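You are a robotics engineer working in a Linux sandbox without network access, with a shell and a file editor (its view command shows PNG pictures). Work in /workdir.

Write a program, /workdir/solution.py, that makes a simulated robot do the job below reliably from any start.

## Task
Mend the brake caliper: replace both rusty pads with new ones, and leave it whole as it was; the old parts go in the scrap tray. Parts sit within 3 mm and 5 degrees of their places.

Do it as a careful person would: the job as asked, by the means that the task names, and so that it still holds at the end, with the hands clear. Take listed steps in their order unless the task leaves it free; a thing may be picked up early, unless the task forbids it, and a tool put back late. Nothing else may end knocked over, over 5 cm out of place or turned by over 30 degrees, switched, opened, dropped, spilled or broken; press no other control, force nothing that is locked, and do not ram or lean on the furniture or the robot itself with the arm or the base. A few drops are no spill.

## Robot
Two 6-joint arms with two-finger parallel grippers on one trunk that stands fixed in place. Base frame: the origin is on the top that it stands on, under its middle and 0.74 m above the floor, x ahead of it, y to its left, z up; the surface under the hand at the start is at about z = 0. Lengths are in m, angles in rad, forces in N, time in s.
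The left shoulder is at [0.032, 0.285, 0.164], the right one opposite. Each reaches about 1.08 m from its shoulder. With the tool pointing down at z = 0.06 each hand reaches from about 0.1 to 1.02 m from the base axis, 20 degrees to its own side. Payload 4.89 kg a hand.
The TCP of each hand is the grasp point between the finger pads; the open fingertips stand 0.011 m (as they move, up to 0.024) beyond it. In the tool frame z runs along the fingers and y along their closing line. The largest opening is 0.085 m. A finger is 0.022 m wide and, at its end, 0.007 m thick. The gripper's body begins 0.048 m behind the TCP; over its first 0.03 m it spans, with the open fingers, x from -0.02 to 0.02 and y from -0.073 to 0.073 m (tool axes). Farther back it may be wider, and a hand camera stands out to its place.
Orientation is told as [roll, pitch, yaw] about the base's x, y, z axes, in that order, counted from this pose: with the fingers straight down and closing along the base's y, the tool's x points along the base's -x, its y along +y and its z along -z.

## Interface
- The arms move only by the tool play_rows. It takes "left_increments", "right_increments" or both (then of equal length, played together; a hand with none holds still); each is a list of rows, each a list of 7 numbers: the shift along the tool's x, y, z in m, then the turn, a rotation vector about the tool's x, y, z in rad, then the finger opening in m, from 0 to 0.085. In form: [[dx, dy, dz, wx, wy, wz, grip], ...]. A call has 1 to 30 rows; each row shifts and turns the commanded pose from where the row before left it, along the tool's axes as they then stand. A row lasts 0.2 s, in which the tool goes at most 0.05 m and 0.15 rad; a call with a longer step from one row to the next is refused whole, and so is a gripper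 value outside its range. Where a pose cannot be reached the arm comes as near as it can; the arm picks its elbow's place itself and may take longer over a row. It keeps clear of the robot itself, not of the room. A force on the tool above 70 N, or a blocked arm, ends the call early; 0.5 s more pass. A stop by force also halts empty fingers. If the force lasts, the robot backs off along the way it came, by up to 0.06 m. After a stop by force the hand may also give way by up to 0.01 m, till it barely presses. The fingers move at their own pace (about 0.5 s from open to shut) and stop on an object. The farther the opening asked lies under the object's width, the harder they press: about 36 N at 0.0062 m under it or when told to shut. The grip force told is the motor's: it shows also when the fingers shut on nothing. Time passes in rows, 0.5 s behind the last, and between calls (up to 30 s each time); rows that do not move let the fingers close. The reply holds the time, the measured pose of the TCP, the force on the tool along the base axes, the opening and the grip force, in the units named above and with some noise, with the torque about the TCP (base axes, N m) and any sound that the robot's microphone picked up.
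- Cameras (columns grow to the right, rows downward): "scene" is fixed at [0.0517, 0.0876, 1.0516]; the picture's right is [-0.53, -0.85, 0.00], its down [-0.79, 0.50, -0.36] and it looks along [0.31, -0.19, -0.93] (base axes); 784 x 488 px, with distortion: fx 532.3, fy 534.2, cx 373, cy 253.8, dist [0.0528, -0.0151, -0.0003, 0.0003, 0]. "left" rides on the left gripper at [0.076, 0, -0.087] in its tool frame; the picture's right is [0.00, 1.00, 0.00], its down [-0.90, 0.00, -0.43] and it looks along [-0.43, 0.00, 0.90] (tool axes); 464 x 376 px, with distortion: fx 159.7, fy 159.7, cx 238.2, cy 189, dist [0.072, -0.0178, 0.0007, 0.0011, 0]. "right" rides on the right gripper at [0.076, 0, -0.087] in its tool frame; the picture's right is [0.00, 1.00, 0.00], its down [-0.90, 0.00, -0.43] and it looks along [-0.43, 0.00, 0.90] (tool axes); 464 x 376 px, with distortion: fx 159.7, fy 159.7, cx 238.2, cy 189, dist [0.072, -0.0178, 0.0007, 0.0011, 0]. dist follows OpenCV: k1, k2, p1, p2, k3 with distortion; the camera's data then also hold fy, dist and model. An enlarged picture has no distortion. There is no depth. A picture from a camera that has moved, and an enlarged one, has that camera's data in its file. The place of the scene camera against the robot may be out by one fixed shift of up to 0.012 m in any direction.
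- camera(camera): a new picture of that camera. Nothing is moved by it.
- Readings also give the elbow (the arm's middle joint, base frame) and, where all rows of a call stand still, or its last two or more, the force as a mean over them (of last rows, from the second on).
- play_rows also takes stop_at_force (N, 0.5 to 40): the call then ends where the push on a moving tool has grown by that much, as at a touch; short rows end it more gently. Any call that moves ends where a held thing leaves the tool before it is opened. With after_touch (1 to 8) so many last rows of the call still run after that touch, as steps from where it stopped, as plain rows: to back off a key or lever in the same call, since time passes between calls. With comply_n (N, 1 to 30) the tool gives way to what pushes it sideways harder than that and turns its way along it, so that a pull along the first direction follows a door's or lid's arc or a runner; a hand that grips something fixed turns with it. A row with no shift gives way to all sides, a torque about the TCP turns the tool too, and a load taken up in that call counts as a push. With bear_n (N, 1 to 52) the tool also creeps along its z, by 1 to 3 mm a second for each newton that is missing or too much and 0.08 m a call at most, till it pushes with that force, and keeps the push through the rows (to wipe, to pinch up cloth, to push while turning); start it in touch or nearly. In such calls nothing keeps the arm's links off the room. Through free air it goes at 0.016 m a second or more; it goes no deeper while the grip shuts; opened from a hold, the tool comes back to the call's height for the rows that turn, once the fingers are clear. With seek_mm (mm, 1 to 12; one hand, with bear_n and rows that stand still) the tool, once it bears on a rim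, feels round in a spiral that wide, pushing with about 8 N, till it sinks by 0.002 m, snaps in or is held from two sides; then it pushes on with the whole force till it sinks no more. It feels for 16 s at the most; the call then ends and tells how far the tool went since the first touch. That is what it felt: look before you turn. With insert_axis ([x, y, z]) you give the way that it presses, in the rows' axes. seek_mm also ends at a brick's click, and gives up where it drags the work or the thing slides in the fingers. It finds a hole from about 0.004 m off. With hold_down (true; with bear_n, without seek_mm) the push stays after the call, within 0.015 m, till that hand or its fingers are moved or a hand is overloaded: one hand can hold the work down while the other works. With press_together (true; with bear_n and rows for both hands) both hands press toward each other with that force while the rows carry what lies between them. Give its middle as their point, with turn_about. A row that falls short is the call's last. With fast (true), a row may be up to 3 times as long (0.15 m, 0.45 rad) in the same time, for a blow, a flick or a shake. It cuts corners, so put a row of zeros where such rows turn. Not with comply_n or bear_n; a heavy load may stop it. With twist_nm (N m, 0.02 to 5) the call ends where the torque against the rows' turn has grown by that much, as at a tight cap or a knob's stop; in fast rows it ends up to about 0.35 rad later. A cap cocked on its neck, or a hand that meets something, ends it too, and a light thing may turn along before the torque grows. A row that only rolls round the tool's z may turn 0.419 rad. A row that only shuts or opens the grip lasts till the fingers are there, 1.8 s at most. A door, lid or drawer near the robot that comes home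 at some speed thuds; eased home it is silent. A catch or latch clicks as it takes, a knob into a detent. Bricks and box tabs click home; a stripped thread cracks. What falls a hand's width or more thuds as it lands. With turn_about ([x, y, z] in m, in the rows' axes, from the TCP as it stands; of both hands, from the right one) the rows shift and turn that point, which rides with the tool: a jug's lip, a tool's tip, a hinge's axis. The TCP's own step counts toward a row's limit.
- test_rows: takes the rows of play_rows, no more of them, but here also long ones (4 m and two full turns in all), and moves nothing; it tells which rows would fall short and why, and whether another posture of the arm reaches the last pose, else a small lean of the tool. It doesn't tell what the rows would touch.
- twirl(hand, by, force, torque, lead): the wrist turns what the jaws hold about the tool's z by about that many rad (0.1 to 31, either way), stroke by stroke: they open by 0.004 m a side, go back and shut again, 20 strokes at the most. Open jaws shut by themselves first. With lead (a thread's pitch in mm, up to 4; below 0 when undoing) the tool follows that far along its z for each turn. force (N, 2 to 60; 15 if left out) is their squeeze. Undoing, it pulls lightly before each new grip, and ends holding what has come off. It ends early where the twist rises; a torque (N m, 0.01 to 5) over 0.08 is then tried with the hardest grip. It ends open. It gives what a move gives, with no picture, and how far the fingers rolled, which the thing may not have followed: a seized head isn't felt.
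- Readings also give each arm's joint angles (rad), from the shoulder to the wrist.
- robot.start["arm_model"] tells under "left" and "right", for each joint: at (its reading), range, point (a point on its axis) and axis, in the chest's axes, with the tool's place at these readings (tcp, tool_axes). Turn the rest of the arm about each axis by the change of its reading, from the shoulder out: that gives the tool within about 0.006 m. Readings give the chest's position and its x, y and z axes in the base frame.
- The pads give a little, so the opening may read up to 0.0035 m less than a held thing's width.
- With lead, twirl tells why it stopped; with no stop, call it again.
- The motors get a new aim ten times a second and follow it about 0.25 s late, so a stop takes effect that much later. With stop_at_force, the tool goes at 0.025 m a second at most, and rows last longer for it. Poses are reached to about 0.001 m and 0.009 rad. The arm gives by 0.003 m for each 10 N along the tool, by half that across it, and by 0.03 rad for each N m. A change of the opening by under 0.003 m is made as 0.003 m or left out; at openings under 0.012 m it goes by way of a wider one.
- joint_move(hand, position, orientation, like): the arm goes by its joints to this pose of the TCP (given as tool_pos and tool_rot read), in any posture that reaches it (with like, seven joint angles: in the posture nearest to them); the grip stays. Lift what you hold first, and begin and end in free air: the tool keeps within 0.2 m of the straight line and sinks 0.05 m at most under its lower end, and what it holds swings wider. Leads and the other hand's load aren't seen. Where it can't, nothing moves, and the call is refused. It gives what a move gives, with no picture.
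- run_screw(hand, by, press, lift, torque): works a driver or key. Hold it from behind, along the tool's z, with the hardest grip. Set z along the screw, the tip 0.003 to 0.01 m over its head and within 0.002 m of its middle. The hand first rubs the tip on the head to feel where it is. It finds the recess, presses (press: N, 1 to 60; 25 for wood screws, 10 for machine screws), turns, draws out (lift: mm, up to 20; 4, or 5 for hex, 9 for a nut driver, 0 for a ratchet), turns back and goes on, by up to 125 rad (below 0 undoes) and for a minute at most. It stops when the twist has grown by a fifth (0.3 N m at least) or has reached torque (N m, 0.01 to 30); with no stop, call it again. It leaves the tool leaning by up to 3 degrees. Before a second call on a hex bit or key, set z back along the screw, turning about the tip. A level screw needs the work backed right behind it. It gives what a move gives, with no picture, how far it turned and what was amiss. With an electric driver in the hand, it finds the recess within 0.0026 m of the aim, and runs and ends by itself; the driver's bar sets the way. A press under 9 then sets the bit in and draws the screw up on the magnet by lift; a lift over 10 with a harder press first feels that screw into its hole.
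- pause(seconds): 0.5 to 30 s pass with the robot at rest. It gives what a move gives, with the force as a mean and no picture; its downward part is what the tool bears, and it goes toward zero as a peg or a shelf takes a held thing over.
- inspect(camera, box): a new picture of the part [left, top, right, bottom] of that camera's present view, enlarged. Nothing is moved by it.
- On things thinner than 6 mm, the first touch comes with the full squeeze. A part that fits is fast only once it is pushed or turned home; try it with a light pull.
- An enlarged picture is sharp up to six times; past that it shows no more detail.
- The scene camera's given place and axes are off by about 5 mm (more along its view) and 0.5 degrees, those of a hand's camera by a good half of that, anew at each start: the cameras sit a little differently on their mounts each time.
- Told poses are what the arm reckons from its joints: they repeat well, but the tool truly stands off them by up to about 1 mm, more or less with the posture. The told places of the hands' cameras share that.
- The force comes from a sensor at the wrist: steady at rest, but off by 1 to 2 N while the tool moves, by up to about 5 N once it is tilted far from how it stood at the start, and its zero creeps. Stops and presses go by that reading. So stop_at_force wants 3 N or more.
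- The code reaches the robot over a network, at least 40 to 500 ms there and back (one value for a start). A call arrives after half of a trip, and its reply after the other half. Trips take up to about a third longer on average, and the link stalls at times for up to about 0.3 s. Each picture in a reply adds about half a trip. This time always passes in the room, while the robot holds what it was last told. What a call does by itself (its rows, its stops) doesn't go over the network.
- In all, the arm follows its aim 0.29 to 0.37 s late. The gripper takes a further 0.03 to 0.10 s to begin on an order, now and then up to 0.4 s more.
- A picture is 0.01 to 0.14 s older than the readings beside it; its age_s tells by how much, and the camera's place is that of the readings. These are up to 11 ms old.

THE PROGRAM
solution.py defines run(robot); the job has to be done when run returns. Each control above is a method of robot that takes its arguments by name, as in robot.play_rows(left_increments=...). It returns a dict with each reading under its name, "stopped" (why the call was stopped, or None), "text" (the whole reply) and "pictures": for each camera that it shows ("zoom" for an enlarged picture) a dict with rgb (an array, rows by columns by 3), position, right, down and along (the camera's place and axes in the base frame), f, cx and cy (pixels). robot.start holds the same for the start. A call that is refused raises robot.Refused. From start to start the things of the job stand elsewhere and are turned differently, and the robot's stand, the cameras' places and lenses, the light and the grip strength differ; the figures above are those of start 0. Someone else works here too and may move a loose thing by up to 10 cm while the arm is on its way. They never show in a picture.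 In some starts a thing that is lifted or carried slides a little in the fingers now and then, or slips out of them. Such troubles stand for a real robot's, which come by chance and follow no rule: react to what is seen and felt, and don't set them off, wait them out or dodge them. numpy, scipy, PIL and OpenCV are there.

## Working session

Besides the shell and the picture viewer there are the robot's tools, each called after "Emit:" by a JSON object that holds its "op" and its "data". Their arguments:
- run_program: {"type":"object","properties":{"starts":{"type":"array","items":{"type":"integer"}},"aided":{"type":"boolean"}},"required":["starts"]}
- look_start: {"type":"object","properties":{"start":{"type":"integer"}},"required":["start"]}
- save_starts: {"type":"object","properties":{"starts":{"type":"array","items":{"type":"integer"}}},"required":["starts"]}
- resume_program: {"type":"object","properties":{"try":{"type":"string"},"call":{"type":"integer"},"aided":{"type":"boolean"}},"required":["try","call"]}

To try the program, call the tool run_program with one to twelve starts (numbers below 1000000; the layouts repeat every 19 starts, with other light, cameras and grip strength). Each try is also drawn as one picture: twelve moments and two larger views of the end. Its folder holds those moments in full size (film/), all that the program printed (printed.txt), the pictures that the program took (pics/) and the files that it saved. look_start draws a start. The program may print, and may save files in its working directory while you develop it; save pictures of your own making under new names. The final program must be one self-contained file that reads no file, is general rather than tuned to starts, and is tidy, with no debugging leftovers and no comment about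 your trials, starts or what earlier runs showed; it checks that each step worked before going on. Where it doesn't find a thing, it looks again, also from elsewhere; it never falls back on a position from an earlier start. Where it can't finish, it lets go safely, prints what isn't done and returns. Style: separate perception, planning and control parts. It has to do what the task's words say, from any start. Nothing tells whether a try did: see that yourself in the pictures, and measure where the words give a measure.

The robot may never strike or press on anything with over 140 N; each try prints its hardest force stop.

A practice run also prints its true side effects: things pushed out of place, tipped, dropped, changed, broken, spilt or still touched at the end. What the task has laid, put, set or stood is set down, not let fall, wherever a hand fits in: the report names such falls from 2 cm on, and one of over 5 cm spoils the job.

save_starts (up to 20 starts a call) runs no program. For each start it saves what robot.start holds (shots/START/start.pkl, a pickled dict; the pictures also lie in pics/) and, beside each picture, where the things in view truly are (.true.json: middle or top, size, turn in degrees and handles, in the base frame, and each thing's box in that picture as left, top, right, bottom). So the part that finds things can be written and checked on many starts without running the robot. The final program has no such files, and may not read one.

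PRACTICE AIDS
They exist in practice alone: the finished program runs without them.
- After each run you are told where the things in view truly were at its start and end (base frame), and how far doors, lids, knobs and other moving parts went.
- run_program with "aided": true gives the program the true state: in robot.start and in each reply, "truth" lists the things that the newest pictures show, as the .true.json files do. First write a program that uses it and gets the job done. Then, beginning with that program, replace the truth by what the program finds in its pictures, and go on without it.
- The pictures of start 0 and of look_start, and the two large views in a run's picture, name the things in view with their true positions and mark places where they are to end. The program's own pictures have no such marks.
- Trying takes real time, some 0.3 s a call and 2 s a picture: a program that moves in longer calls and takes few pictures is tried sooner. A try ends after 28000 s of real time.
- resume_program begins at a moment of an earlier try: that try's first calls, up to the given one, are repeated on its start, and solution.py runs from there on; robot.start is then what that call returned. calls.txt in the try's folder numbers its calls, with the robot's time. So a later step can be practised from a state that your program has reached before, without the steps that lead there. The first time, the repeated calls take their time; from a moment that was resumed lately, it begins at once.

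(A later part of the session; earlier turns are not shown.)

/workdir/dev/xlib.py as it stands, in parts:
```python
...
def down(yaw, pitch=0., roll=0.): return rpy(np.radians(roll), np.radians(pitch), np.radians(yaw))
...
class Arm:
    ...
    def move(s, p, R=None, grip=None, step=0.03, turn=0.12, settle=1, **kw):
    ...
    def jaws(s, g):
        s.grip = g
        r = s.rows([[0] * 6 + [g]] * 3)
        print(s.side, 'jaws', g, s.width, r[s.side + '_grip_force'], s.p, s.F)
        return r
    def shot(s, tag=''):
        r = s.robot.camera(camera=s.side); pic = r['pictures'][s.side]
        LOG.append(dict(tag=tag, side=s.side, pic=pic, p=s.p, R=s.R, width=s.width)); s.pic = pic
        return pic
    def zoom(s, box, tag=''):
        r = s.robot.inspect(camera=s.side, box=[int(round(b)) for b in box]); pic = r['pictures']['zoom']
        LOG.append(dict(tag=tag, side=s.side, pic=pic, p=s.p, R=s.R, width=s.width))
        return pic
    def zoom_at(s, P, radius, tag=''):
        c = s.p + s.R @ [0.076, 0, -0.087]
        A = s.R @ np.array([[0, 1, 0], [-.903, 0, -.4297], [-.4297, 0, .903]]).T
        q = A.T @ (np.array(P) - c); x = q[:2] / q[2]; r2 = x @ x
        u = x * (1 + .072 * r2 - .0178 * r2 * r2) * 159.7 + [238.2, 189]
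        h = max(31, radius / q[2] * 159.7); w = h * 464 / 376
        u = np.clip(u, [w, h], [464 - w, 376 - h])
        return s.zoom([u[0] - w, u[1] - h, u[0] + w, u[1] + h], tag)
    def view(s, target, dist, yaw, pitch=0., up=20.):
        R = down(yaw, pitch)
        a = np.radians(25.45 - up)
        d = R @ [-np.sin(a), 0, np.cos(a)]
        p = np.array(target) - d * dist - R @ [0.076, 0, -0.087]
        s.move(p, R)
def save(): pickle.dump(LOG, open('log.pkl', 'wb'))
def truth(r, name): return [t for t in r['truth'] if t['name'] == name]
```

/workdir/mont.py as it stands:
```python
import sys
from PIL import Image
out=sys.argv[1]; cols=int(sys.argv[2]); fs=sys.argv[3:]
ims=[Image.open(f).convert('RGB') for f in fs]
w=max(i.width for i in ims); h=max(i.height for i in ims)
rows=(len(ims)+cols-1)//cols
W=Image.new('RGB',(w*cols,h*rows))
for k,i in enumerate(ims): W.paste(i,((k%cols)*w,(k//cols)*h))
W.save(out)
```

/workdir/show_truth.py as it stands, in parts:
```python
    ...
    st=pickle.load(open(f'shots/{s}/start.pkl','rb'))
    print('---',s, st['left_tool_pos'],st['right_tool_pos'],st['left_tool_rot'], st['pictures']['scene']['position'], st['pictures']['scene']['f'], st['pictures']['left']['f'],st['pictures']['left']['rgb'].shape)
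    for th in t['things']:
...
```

```bash
cd /workdir; grep -A1 'LF\|STOP\|jaws' runs/008_start0/printed.txt | grep -v '^--\|STOP' | cut -c1-200 | sed 's/right move//; s/ \+/ /g; s/ t [0-9.]*$//; s/mrad \[[^]]*\]//'; grep TRUE runs/008_start0/printed.txt; cd runs/008_start0/pics; ls *.png | tr '\n' ' '
```

```text
left move [0.37 0.067 0.125] err mm [ 0.3 -0.4 11.9]  F [-1.8 -0.7 2.7] w 0.0
LF [-3.4 -0.1 43.6]
 [ 0.276 -0.036 0.1885] err mm [ 0.4 0.5 -0.9]  F [ 0. 0.2 -0.4] w 0.0305
right jaws 0.0 0.012 35.4 [ 0.2764 -0.0362 0.1382] [0.3 0.3 0.4]
LF [-3.1, -0.3, 43.3]
 [ 0.266 -0.036 0.1385] err mm [4.2 0.4 0.1]  F [11.9 -0.2 0.1] w 0.012
 [ 0.14 -0.02 0.0205] err mm [-0.2 -0.6 4.2]  F [-0.4 0.2 0. ] w 0.012
right jaws 0.025 0.0252 0.1 [ 0.1398 -0.0206 0.0247] [-0.4 0.4 -0.3]
 [ 0.14 -0.02 0.0755] err mm [-0.2 -0.5 -0.3]  F [ 0.2 0.3 -1. ] w 0.0252
right jaws 0.0 0.012 36.2 [0.2758 0.016 0.1389] [0.3 0.3 0.4]
LF [-3.1, -0.3, 43.3]
 [0.266 0.016 0.1385] err mm [ 4.3 -0.7 1. ]  F [16.2 0.7 -0.6] w 0.012
 [ 0.19 -0.02 0.0205] err mm [-1. -0.8 5.4]  F [0.7 0.7 0.3] w 0.012
right jaws 0.025 0.0252 0.0 [ 0.189 -0.0208 0.026 ] [0.1 0.2 0.3]
 [ 0.19 -0.02 0.0755] err mm [-1.3 -0.3 1.5]  F [-0.3 0.4 -0.6] w 0.0257
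right jaws 0 0.0199 35.5 [ 0.3284 -0.0107 0.1426] [-0.1 0.1 0.2]
 [ 0.33 -0.01 0.1455] err mm [-1.5 -0.7 0.9]  F [-0.3 0.7 -0.7] w 0.0199
 [0.19 0.09 0.0245] err mm [-1.3 -0.1 6.1]  F [-0.2 0.1 0.2] w 0.0199
right jaws 0.04 0.0401 0.1 [0.1887 0.0899 0.0305] [-0.1 0.4 0. ]
 [0.19 0.09 0.0795] err mm [-1.3 -0.3 0.1]  F [-0.1 0.4 -0.6] w 0.0401
right jaws 0 0.0048 33.9 [ 0.3044 -0.0096 0.1487] [2.5 0. 0.6]
 [ 0.3055 -0.01 0.1525] err mm [-1. -0.2 0.2]  F [ 1.1 -0.1 -2.7] w 0.0048
Traceback (most recent call last):
000_left.png 000_right.png 000_scene.png 025_right.png 026_zoom.png 027_zoom.png 028_zoom.png 029_right.png 038_right.png 039_zoom.png 040_right.png 051_right.png 052_zoom.png 053_zoom.png 054_zoom.png 056_right.png 065_right.png 066_zoom.png 067_right.png 075_right.png 076_zoom.png 079_zoom.png 082_right.png 087_right.png 088_zoom.png 096_right.png 098_right.png 100_zoom.png 103_zoom.png 104_right.png 107_right.png 
```

```bash
cd /workdir/runs/008_start0/pics; python3 /workdir/mont.py /tmp/a.png 3 076_zoom.png 087_right.png 088_zoom.png 100_zoom.png 103_zoom.png 107_right.png; tail -8 ../calls.txt
```

```text
81 138.5 s inspect
82 138.6 s camera
83 140.2 s play_rows
84 143.4 s play_rows
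85 143.5 s camera
86 145.1 s play_rows
87 146.5 s play_rows
88 148.0 s play_rows
```

View /tmp/a.png

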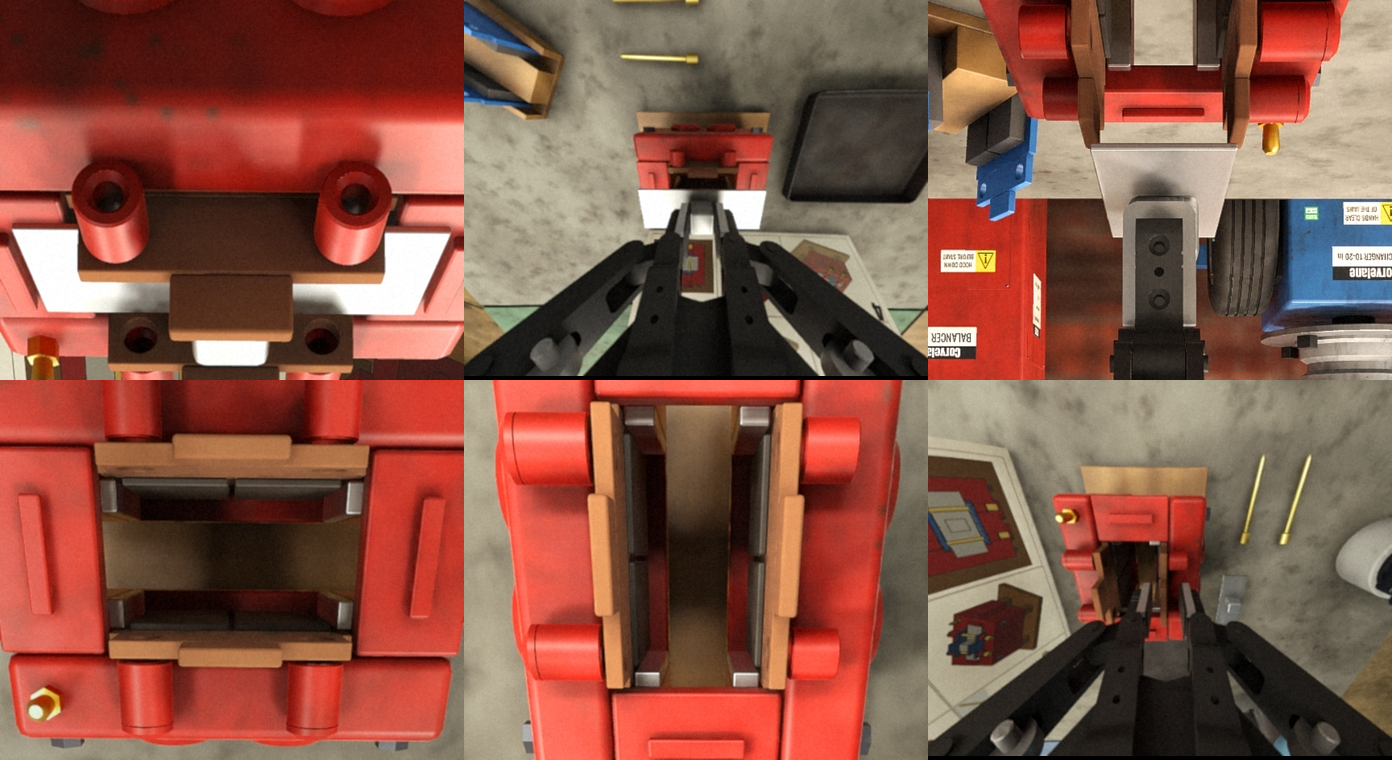

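```bash
cd /workdir; cat > dev/e7.py <<'E'
def run(robot):
    cal = np.array([0.33, -0.01, 0])
    R = Arm(robot, 'right'); L = Arm(robot, 'left')
    def tr(*names):
        r = robot.camera(camera='right')
        for name in names:
            for t in truth(r, name): print('   TRUE', t['name'], (np.array(t['centre'])-cal)*1e3, t['yaw'], t['tilt'])
    T = cal + [0, 0, 0.115]
    for k, x in enumerate((-0.0245, 0.0245)):
        G = cal + [x, 0, 0.124 + 0.0235]
        R.move(G + [0, 0, 0.05], down(90), 0.022); R.move(G, step=0.005, stop_at_force=6); R.jaws(0)
        for d in (0.003, 0.006, 0.01, 0.015, 0.02, 0.025, 0.03, 0.04, 0.05, 0.06, 0.09): R.move(G + [0, 0, d], step=0.003)
        R.shot(); L.shot(); L.zoom_at(G + [0, 0, 0.04], 0.07); tr('rusty pad')
        P = np.array([0.33 + 0.06 * k, -0.2, 0.0975])
        R.move(P + [0, 0, 0.15]); R.move(P + [0, 0, 0.01], down(90)); R.move(P + [0, 0, -0.005], step=0.001, stop_at_force=4)
        R.jaws(0.025); R.move(P + [0, 0, 0.15]); R.shot(); tr('rusty pad')
    for yaw, pitch, up in ((90, 0, 25), (90, -30, 25), (0, 0, 25), (0, -25, 25), (0, 20, 25), (45, -25, 25)):
        R.view(T + [0, 0, -0.01], 0.21, yaw, pitch, up); R.zoom_at(T + [0, 0, -0.01], 0.05)
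    for yaw in (0, 90, 180):
        R.view(T, 0.2, yaw, 0, 25); R.zoom_at(T, 0.08)
    S = np.array([0.201, -0.265, 0.05])
    R.move([0.3, -0.2, 0.3], down(90))
    for yaw, pitch in ((54, 0), (144, 0), (144, -35), (-36, 0)):
        R.view(S, 0.24, yaw, pitch, 25); R.zoom_at(S, 0.07)
    save()
E
cat dev/xlib.py dev/e7.py > solution.py
```

```text
(no output)
```

Emit:
{"op": "resume_program", "data": {"try": "008_start0", "call": 82, "aided": true}}

```text
start 0: the program ran to its end; ended at 254 s after 77 calls; force stops 0; side effects: none; picture: runs/009_start0/film.png
truly, at the start (base frame, m): new blue pad middle [0.224, -0.282, 0.054], turned -126.0 degrees; new blue pad middle [0.177, -0.247, 0.054], turned 54.0 degrees; anti-rattle plate middle [0.33, -0.01, 0.123], turned -90.0 degrees; retaining pin middle [0.324, 0.016, 0.119], turned -90.0 degrees; retaining pin middle [0.324, -0.036, 0.119], turned -90.0 degrees; rusty pad middle [0.353, -0.01, 0.096], turned -90.0 degrees; rusty pad middle [0.307, -0.01, 0.096], turned 90.0 degrees; scrap tray inside top [0.315, 0.245, 0.004], turned -90.0 degrees; leaflet middle [0.583, 0.084, 0.133], turned -91.0 degrees; four-piston caliper middle [0.33, -0.01, 0.065], turned -90.0 degrees; scrap tray middle [0.315, 0.245, 0.014], turned -90.0 degrees
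truly, at the end (base frame, m): new blue pad middle [0.224, -0.282, 0.054], turned -126.0 degrees; new blue pad middle [0.177, -0.247, 0.054], turned 54.0 degrees; anti-rattle plate middle [0.19, 0.09, 0.011], turned -90.0 degrees; retaining pin middle [0.191, -0.069, 0.005], turned -180.0 degrees; retaining pin middle [0.138, -0.068, 0.005], turned 180.0 degrees; rusty pad middle [0.338, -0.2, 0.011], turned -90.0 degrees; rusty pad middle [0.381, -0.2, 0.004], turned 90.0 degrees; scrap tray inside top [0.315, 0.245, 0.004], turned -90.0 degrees; pad stand middle [0.201, -0.265, 0.017], turned -126.0 degrees; four-piston caliper middle [0.33, -0.01, 0.065], turned -90.0 degrees; scrap tray middle [0.315, 0.245, 0.014], turned -90.0 degrees; leaflet middle [0.583, 0.084, 0.133], turned -91.0 degrees
0048 t 194.9
right move [ 0.3545 -0.01    0.2375] err mm [-0.  -0.4  2.1] mrad [-1.  0. -2.] F [ 0.  -0.1 -2.5] w 0.0048 t 197.9
   TRUE rusty pad [ 23.  -1. 186.] -90.0 0
   TRUE rusty pad [  51. -190.    4.] 90.0 90
right move [ 0.39   -0.2     0.2475] err mm [0.6 0.  1.9] mrad [-1.  0. -2.] F [ 0.   0.6 -2.6] w 0.0048 t 200.8
right move [ 0.39   -0.2     0.1075] err mm [0.4 0.4 1.5] mrad [-1.  0. -2.] F [ 0.3  0.  -2.6] w 0.0048 t 202.7
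STOP stopped in row 6 (right hand): the force on the tool changed by as much as was asked; the 
right move [ 0.39   -0.2     0.0925] err mm [ 0.2  0.3 15.1] mrad [-2.  2. -4.] F [-0.1 -0.1 -2.3] w 0.0048 t 204.4
right jaws 0.025 0.0247 0.0 [ 0.3905 -0.1996  0.1075] [ 0.6  0.2 -0.1]
right move [ 0.39   -0.2     0.2475] err mm [0.7 0.3 1.2] mrad [-2.  0. -4.] F [0.6 0.3 0. ] w 0.0247 t 208.0
   TRUE rusty pad [   8. -190.   11.] -90.0 90
   TRUE rusty pad [  51. -190.    4.] 90.0 90
right move [0.33   0.0644 0.228 ] err mm [ 0.3 -0.6  1.5] mrad [-2.  0. -4.] F [0.2 0.1 0.3] w 0.0247 t 211.2
right move [ 0.33   -0.0071  0.2487] err mm [0.3 0.1 1.3] mrad [-4. -2. -1.] F [ 0.5 -0.2 -0.3] w 0.0247 t 213.3
right move [ 0.4044 -0.01    0.228 ] err mm [ 0.  -0.4  1.4] mrad [-0.  2.  2.] F [0.  0.3 0.1] w 0.0247 t 217.2
right move [ 0.3454 -0.01    0.2479] err mm [ 0.2 -1.1  1.7] mrad [2. 0. 3.] F [ 0.6 -0.4 -0.2] w 0.0247 t 219.1
right move [ 0.4419 -0.01    0.1951] err mm [ 0.1 -0.2  1. ] mrad [5. 2. 1.] F [-0.4  0.7  0.1] w 0.0247 t 221.6
right move [0.3409 0.0009 0.2479] err mm [ 1.  -0.5  1.4] mrad [2. 4. 2.] F [ 0.3  0.  -0.2] w 0.0247 t 224.7
right move [ 0.4044 -0.01    0.228 ] err mm [ 0.9 -0.1  1.3] mrad [-3. -0.  2.] F [-0.1  0.2  0.1] w 0.0247 t 227.4
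right move [0.33   0.0644 0.228 ] err mm [ 0.1 -0.   1. ] mrad [1. 2. 3.] F [ 0.8 -0.2  0.1] w 0.0247 t 231.3
right move [ 0.2556 -0.01    0.228 ] err mm [ 0.2 -0.4  1.2] mrad [ 2. -4. -0.] F [0.7 0.8 0.5] w 0.0247 t 235.2
right move [ 0.3 -0.2  0.3] err mm [ 0.7 -0.5  0.2] mrad [-3. -0.  2.] F [ 0.1  0.6 -0.3] w 0.0247 t 239.1
right move [ 0.2446 -0.205   0.203 ] err mm [0.2 0.1 0.7] mrad [-2.  1.  2.] F [ 0.8 -0.2  0.5] w 0.0247 t 241.3
right move [ 0.141  -0.2214  0.203 ] err mm [ 0.5 -0.3  0.8] mrad [ 0. -3.  4.] F [0.8 0.2 0. ] w 0.0247 t 245.2
right move [ 0.2229 -0.2809  0.2178] err mm [ 1.2 -0.1  0.4] mrad [1. 2. 4.] F [-0.3  0.9  0.2] w 0.0247 t 247.5
right move [ 0.261  -0.3086  0.203 ] err mm [ 0.5 -0.   0.1] mrad [-2.  1.  0.] F [0.6 0.2 0.1] w 0.0247 t 253.9
```

```bash
cd /workdir; head -22 runs/009_start0/printed.txt | cut -c1-200 | sed 's/right move//; s/ \+/ /g; s/mrad \[[^]]*\]//'; cd runs/009_start0/pics; ls *zoom.png | tr '\n' ' '; python3 /workdir/mont.py /tmp/a.png 4 $(ls *zoom.png | tail -15 | sed -n '1p;3,9p;12,15p')
```

```text
 [ 0.3055 -0.01 0.1975] err mm [ 0.2 -0.2 0. ]  F [ 0.6 0.5 -0.1] w 0.0221 t 140.2
 [ 0.3055 -0.01 0.1475] err mm [0.5 0. 0.6]  F [-0.2 0.3 0.1] w 0.0221 t 143.4
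right jaws 0 0.0048 34.0 [ 0.306 -0.0101 0.1482] [-0.3 -0.1 0.2]
 [ 0.3055 -0.01 0.1505] err mm [ 0.4 -0.2 -0.3]  F [ 0.3 0.3 -2.4] w 0.0048 t 146.4
 [ 0.3055 -0.01 0.1535] err mm [ 0.5 -0.2 0.9]  F [-0.7 0.2 -2.8] w 0.0048 t 147.7
 [ 0.3055 -0.01 0.1575] err mm [ 0.4 -0.3 1.5]  F [0.4 0.1 0.2] w 0.0048 t 149.1
 [ 0.3055 -0.01 0.1625] err mm [ 0.5 -0.4 0.6]  F [ 0.5 0.6 -2.8] w 0.0048 t 150.5
 [ 0.3055 -0.01 0.1675] err mm [ 0.4 -0.4 1.1]  F [ 0.2 -0.1 -2.6] w 0.0048 t 151.8
 [ 0.3055 -0.01 0.1725] err mm [ 0.2 -0.4 0.8]  F [ 0.1 0.6 -2.3] w 0.0048 t 153.2
 [ 0.3055 -0.01 0.1775] err mm [ 0.2 -0.4 1. ]  F [ 0.5 0.4 -2.7] w 0.0048 t 154.6
 [ 0.3055 -0.01 0.1875] err mm [ 0.3 -0.1 1.1]  F [ 0.4 0.1 -2.6] w 0.0048 t 156.4
 [ 0.3055 -0.01 0.1975] err mm [ 0.1 -0.4 0.7]  F [ 0. 0.3 -3. ] w 0.0048 t 158.1
 [ 0.3055 -0.01 0.2075] err mm [ 0.2 -0.4 1.1]  F [ 0.2 0.1 -2.8] w 0.0048 t 159.9
 [ 0.3055 -0.01 0.2375] err mm [ 0.1 -0.8 0.8]  F [ 0.1 0.2 -2.4] w 0.0048 t 162.9
 TRUE rusty pad [23. 0. 96.] -90.0 0
 TRUE rusty pad [-23. -1. 175.] 90.0 0
 [ 0.33 -0.2 0.2475] err mm [ 0.5 -0.1 -0.2]  F [ 0.4 0.5 -2.5] w 0.0048 t 165.8
 [ 0.33 -0.2 0.1075] err mm [0.7 0.1 1.4]  F [-0.2 -1. 1.8] w 0.0048 t 167.7
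STOP stopped in row 4 (right hand): the force on the tool changed by as much as was asked; the 
 [ 0.33 -0.2 0.0925] err mm [ 0.6 0.2 16.4]  F [-0.1 0.3 -2.8] w 0.0048 t 169.1
right jaws 0.025 0.0247 0.3 [ 0.3307 -0.1998 0.1089] [-0.2 0.5 0.1]
 [ 0.33 -0.2 0.2475] err mm [0.5 0. 0.9]  F [0.5 0.6 0.3] w 0.0247 t 172.6
125_zoom.png 153_zoom.png 164_zoom.png 166_zoom.png 169_zoom.png 171_zoom.png 173_zoom.png 175_zoom.png 177_zoom.png 180_zoom.png 182_zoom.png 185_zoom.png 188_zoom.png 190_zoom.png 192_zoom.png 
```

View /tmp/a.png

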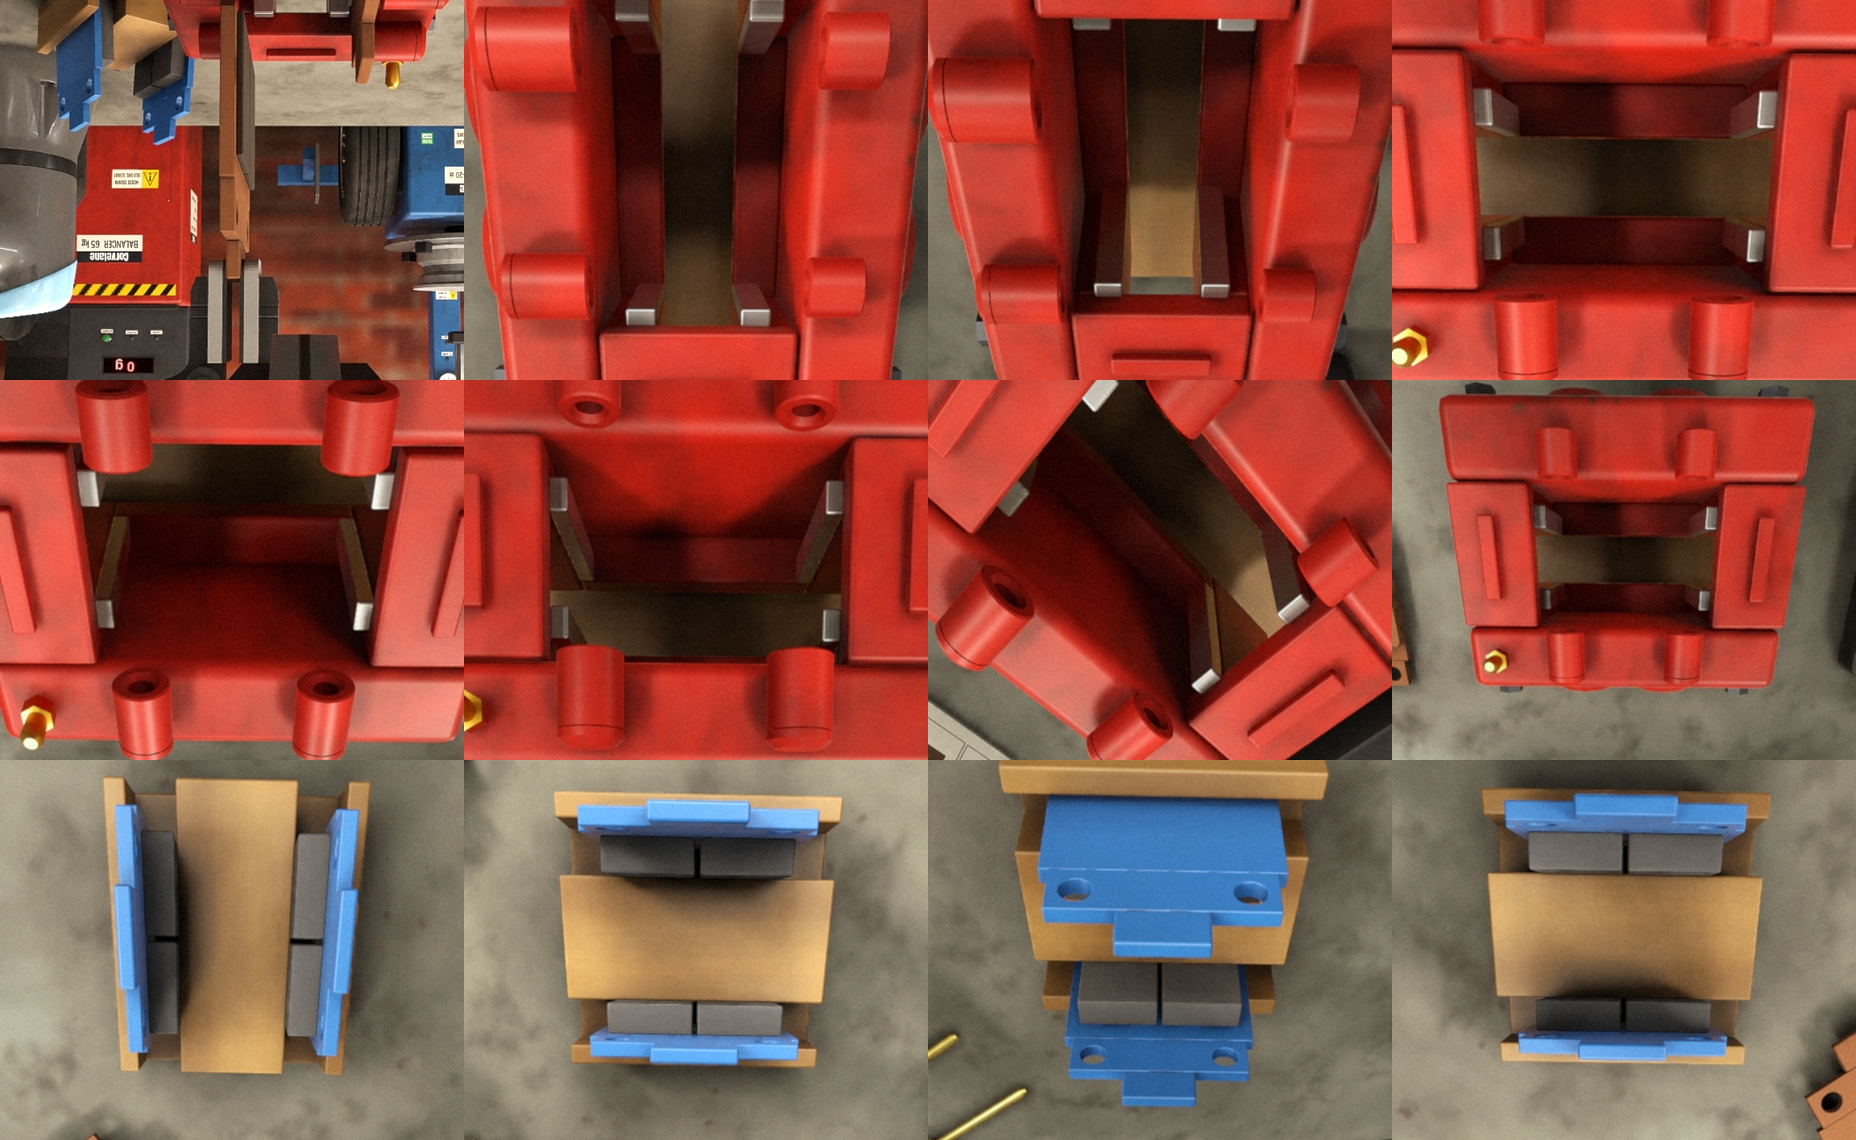

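```bash
cd /workdir
cat > dev/geo.py <<'E'
import numpy as np, cv2, json, glob
from scipy.spatial.transform import Rotation
np.set_printoptions(precision=4, suppress=True, linewidth=200)
def load(path):
    d = json.load(open(path[:-4] + '.json')); d['rgb'] = cv2.imread(path)[:, :, ::-1].copy(); return d
def cam(d, m=np.zeros(6)):
    R = Rotation.from_matrix(np.array([d['right'], d['down'], d['along']]).T).as_matrix()
    return R @ Rotation.from_rotvec(m[3:]).as_matrix(), np.array(d['position']) + R @ m[:3]
def proj(d, P, m=np.zeros(6)):
    R, t = cam(d, m); q = (P - t) @ R
    return q[..., :2] / q[..., 2:] * d['f'] + [d['cx'], d['cy']]
def rect(d, o, ex, ey, hx, hy, s, m=np.zeros(6), grid=10):
    a = np.arange(-hx * s, hx * s + 1) / s; b = np.arange(-hy * s, hy * s + 1) / s
    P = np.array(o) + (a[None, :, None] * np.array(ex) + b[:, None, None] * np.array(ey)) * 1e-3
    u = proj(d, P, m).astype(np.float32)
    im = cv2.remap(d['rgb'], u[..., 0], u[..., 1], cv2.INTER_CUBIC); g = im.copy()
    for v in range(-(hx // grid) * grid, hx + 1, grid):
        x = int((v + hx) * s); g[:, x] = (0, 255, 255); cv2.putText(im, str(v), (x + 1, 10), 0, 0.35, (0, 255, 0)); cv2.putText(g, str(v), (x + 1, 10), 0, 0.35, (0, 255, 0))
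    for v in range(-(hy // grid) * grid, hy + 1, grid):
        y = int((v + hy) * s); g[y] = (0, 255, 255); cv2.putText(im, str(v), (0, y - 1), 0, 0.35, (0, 255, 0)); cv2.putText(g, str(v), (0, y - 1), 0, 0.35, (0, 255, 0))
    return (0.7 * im + 0.3 * g).astype(np.uint8)
def show(ims, cols=2, out='/tmp/a.png'):
    h = max(i.shape[0] for i in ims); w = max(i.shape[1] for i in ims); rows = -(-len(ims) // cols)
    W = np.zeros((h * rows, w * cols, 3), np.uint8)
    for k, i in enumerate(ims):
        if i.ndim == 2: i = np.dstack([i] * 3)
        W[k // cols * h:k // cols * h + i.shape[0], k % cols * w:k % cols * w + i.shape[1]] = i
    cv2.imwrite(out, W[:, :, ::-1])
E
cat > dev/cal0.py <<'E'
# mount of the right camera in start 0 from the table's texture (photometric, plane z=0)
from geo import *
from scipy.optimize import least_squares
fs = [f'/workdir/runs/003_start0/pics/{n}_right.png' for n in ('005', '014', '023')] + [f'/workdir/runs/008_start0/pics/{n}_right.png' for n in ('038','065','096','098')]+[f'/workdir/runs/009_start0/pics/{n}_zoom.png' for n in ('185','188','190','192')]+['/workdir/runs/008_start0/pics/039_zoom.png']
D = [load(f) for f in fs]
sift = cv2.SIFT_create(contrastThreshold=0.008)
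F = []
for d in D:
    if 'dist' in d:
        K = np.array([[d['f'], 0, d['cx']], [0, d['fy'], d['cy']], [0, 0, 1]]); d['rgb'] = cv2.undistort(d['rgb'], K, np.array(d['dist']))
    a = np.arange(1000) * 0.001
    P = np.dstack([np.broadcast_to(a[:700, None] - 0.1, (700, 1000)), np.broadcast_to(a[None] - 0.55, (700, 1000)), np.zeros((700, 1000))])
    u = proj(d, P).astype(np.float32); R, t = cam(d); u[((P - t) @ R)[..., 2] < 0.01] = -9
    im = cv2.remap(d['rgb'], u[..., 0], u[..., 1], cv2.INTER_LINEAR)
    hsv = cv2.cvtColor(im, cv2.COLOR_RGB2HSV); mask = cv2.erode(((hsv[..., 1] < 70) & (hsv[..., 2] > 70)).astype(np.uint8), np.ones((21, 21)))
    k, de = sift.detectAndCompute(cv2.cvtColor(im, cv2.COLOR_RGB2GRAY), mask)
    X = np.array([[p.pt[1] * .001 - .1, p.pt[0] * .001 - .55, 0] for p in k]); F.append((X, proj(d, X), de))
M = []
for i in range(len(D)):
    for j in range(i):
        m = [a for a, b in cv2.BFMatcher().knnMatch(F[i][2], F[j][2], 2) if a.distance < .7 * b.distance and np.linalg.norm(F[i][0][a.queryIdx] - F[j][0][a.trainIdx]) < .015]
        if len(m) > 5: M.append((i, j, F[i][1][[a.queryIdx for a in m]], F[j][1][[a.trainIdx for a in m]]))
print([(i, j, len(a)) for i, j, a, b in M])
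def back(d, u, m, z):
    R, t = cam(d, m); r = np.c_[(u - [d['cx'], d['cy']]) / d['f'], np.ones(len(u))] @ R.T
    return (t + r * ((z - t[2]) / r[:, 2:]))[:, :2]
def res(x): return np.concatenate([(back(D[i], a, x[:6], 0) - back(D[j], b, x[:6], 0)).ravel() for i, j, a, b in M]) * 1e3
r = least_squares(res, np.zeros(6), loss='soft_l1', f_scale=.5, x_scale=1e-3)
print(r.x * 1e3, np.median(abs(res(r.x * 0))), np.median(abs(r.fun))); np.save('/workdir/dev/m0.npy', r.x)
m = r.x
a = load('/workdir/runs/009_start0/pics/177_zoom.png'); b = load('/workdir/runs/003_start0/pics/024_zoom.png')
show([rect(a, [.33, -.01, .110], [0, 1, 0], [1, 0, 0], 85, 68, 5, m), rect(b, [.33, -.01, .119], [0, 1, 0], [1, 0, 0], 65, 68, 5, m)])
E
cd dev; python3 cal0.py
```

```text
[(1, 0, 24), (2, 0, 60), (2, 1, 38), (4, 3, 15), (6, 0, 53), (6, 1, 7), (6, 2, 13), (6, 5, 22), (11, 3, 6)]
[-0.0094  1.5521 -0.746  -5.2701  1.8703 -7.196 ] 2.361968994140584 0.6603362805974455
```

View /tmp/a.png

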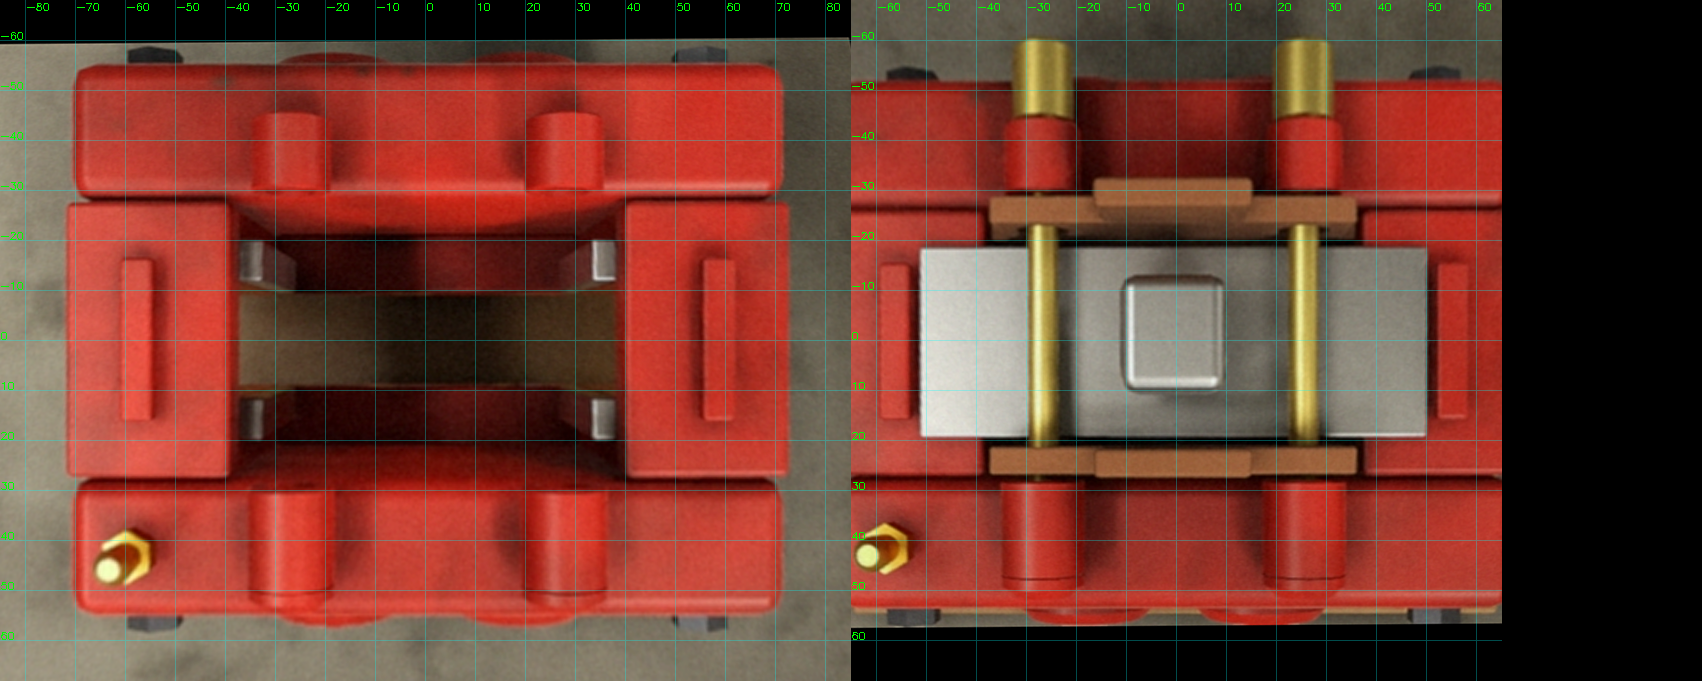

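```bash
cd /workdir/dev; cat > col.py <<'E'
from geo import *
def grey(rgb):
    h=cv2.cvtColor(rgb,cv2.COLOR_RGB2HSV); m=(h[...,1]<90)&(h[...,2]>70)&(h[...,2]<200)
    p=rgb[m].astype(float); return np.median(p/p[:,1:2],0), np.median(p[:,1])
for f in sorted(glob.glob('/workdir/runs/008_start0/pics/*right.png'))[::3]+['/workdir/runs/008_start0/pics/039_zoom.png','/workdir/runs/009_start0/pics/188_zoom.png','/workdir/runs/009_start0/pics/177_zoom.png']: print(f[-14:],*grey(load(f)['rgb']))
ims=[]
for s in range(19):
    d=load(f'/workdir/shots/{s}/pics/000_scene.png'); g=grey(d['rgb'])[0]
    print(s,g[[0,2]],*[grey(load(f'/workdir/shots/{s}/pics/000_{c}.png')['rgb'][:150])[0][[0,2]] for c in('left','right')])
def hist(fs,g):
    H=np.zeros((256,360))
    for f in fs:
        h=cv2.cvtColor((cv2.GaussianBlur(load(f)['rgb'],(0,0),.8)/g).astype(np.float32)/255,cv2.COLOR_RGB2HSV).reshape(-1,3); h=h[h[:,2]>.12]
        H+=np.histogram2d(1-h[:,1],(h[:,0]+30)%360,[256,360],[[0,1],[0,120]])[0]
    im=cv2.applyColorMap(np.clip(np.log1p(H)*45,0,255).astype(np.uint8),cv2.COLORMAP_TURBO)[...,::-1].copy(); im[:,::30]=90; im[np.arange(0,256,25.6).astype(int)]=90; return im
g=grey(load('/workdir/runs/008_start0/pics/039_zoom.png')['rgb'])[0]
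P='/workdir/runs/008_start0/pics/'
show([hist(glob.glob('/workdir/runs/003_start0/pics/*zoom.png'),g),hist([P+'039_zoom.png',P+'066_zoom.png',P+'027_zoom.png'],g),hist(glob.glob('/workdir/runs/009_start0/pics/1[89]*zoom.png'),g)],3)
E
python3 col.py
```

```text
/000_right.png [1.0566 1.     0.8471] 147.0
/038_right.png [1.0597 1.     0.8485] 122.0
/056_right.png [1.0596 1.     0.8469] 105.0
/075_right.png [1.0497 1.     0.8667] 162.0
/096_right.png [1.0588 1.     0.8509] 114.0
/107_right.png [1.0573 1.     0.8509] 125.0
s/039_zoom.png [1.0615 1.     0.8492] 133.0
s/188_zoom.png [1.0612 1.     0.85  ] 131.0
s/177_zoom.png [1.0634 1.     0.8472] 117.0
0 [1.1357 0.8143] [1.1181 0.8296] [1.061  0.8506]
1 [1.0915 0.8417] [1.1053 0.8286] [1.0949 0.8446]
2 [1.0374 0.8922] [1.0135 0.9038] [1.0272 0.8976]
3 [1.0323 0.89  ] [1.0075 0.907 ] [1.0331 0.8889]
4 [1.0437 0.8769] [1.0413 0.8761] [1.0144 0.9009]
5 [0.9831 0.9307] [1.0261 0.9055] [1.0463 0.875 ]
6 [1.0308 0.8889] [1.0469 0.8819] [0.9927 0.9048]
7 [1.0168 0.8837] [1.05  0.843] [1.0583 0.8696]
8 [1.0179 0.8854] [1.0299 0.873 ] [1.0682 0.8504]
9 [1.1    0.8435] [1.0465 0.8571] [1.0382 0.8504]
10 [1.0741 0.8522] [1.0519 0.8345] [1.0873 0.8217]
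11 [1.0511 0.9127] [1.1    0.8772] [1.0427 0.8583]
12 [1.0976 0.8742] [1.0345 0.9009] [1.0714 0.8718]
13 [1.1  0.85] [1.0885 0.8519] [1.1103 0.8345]
14 [1.069  0.8916] [0.9677 0.9083] [1.0338 0.8803]
15 [1.0081 0.9259] [0.99   0.9286] [1.0776 0.8716]
16 [1.0511 0.8514] [1.1128 0.8175] [1.1126 0.8456]
17 [0.9701 0.9353] [0.9775 0.929 ] [1.0185 0.8993]
18 [1.0469 0.8833] [1.0254 0.9016] [1.0222 0.9208]
```

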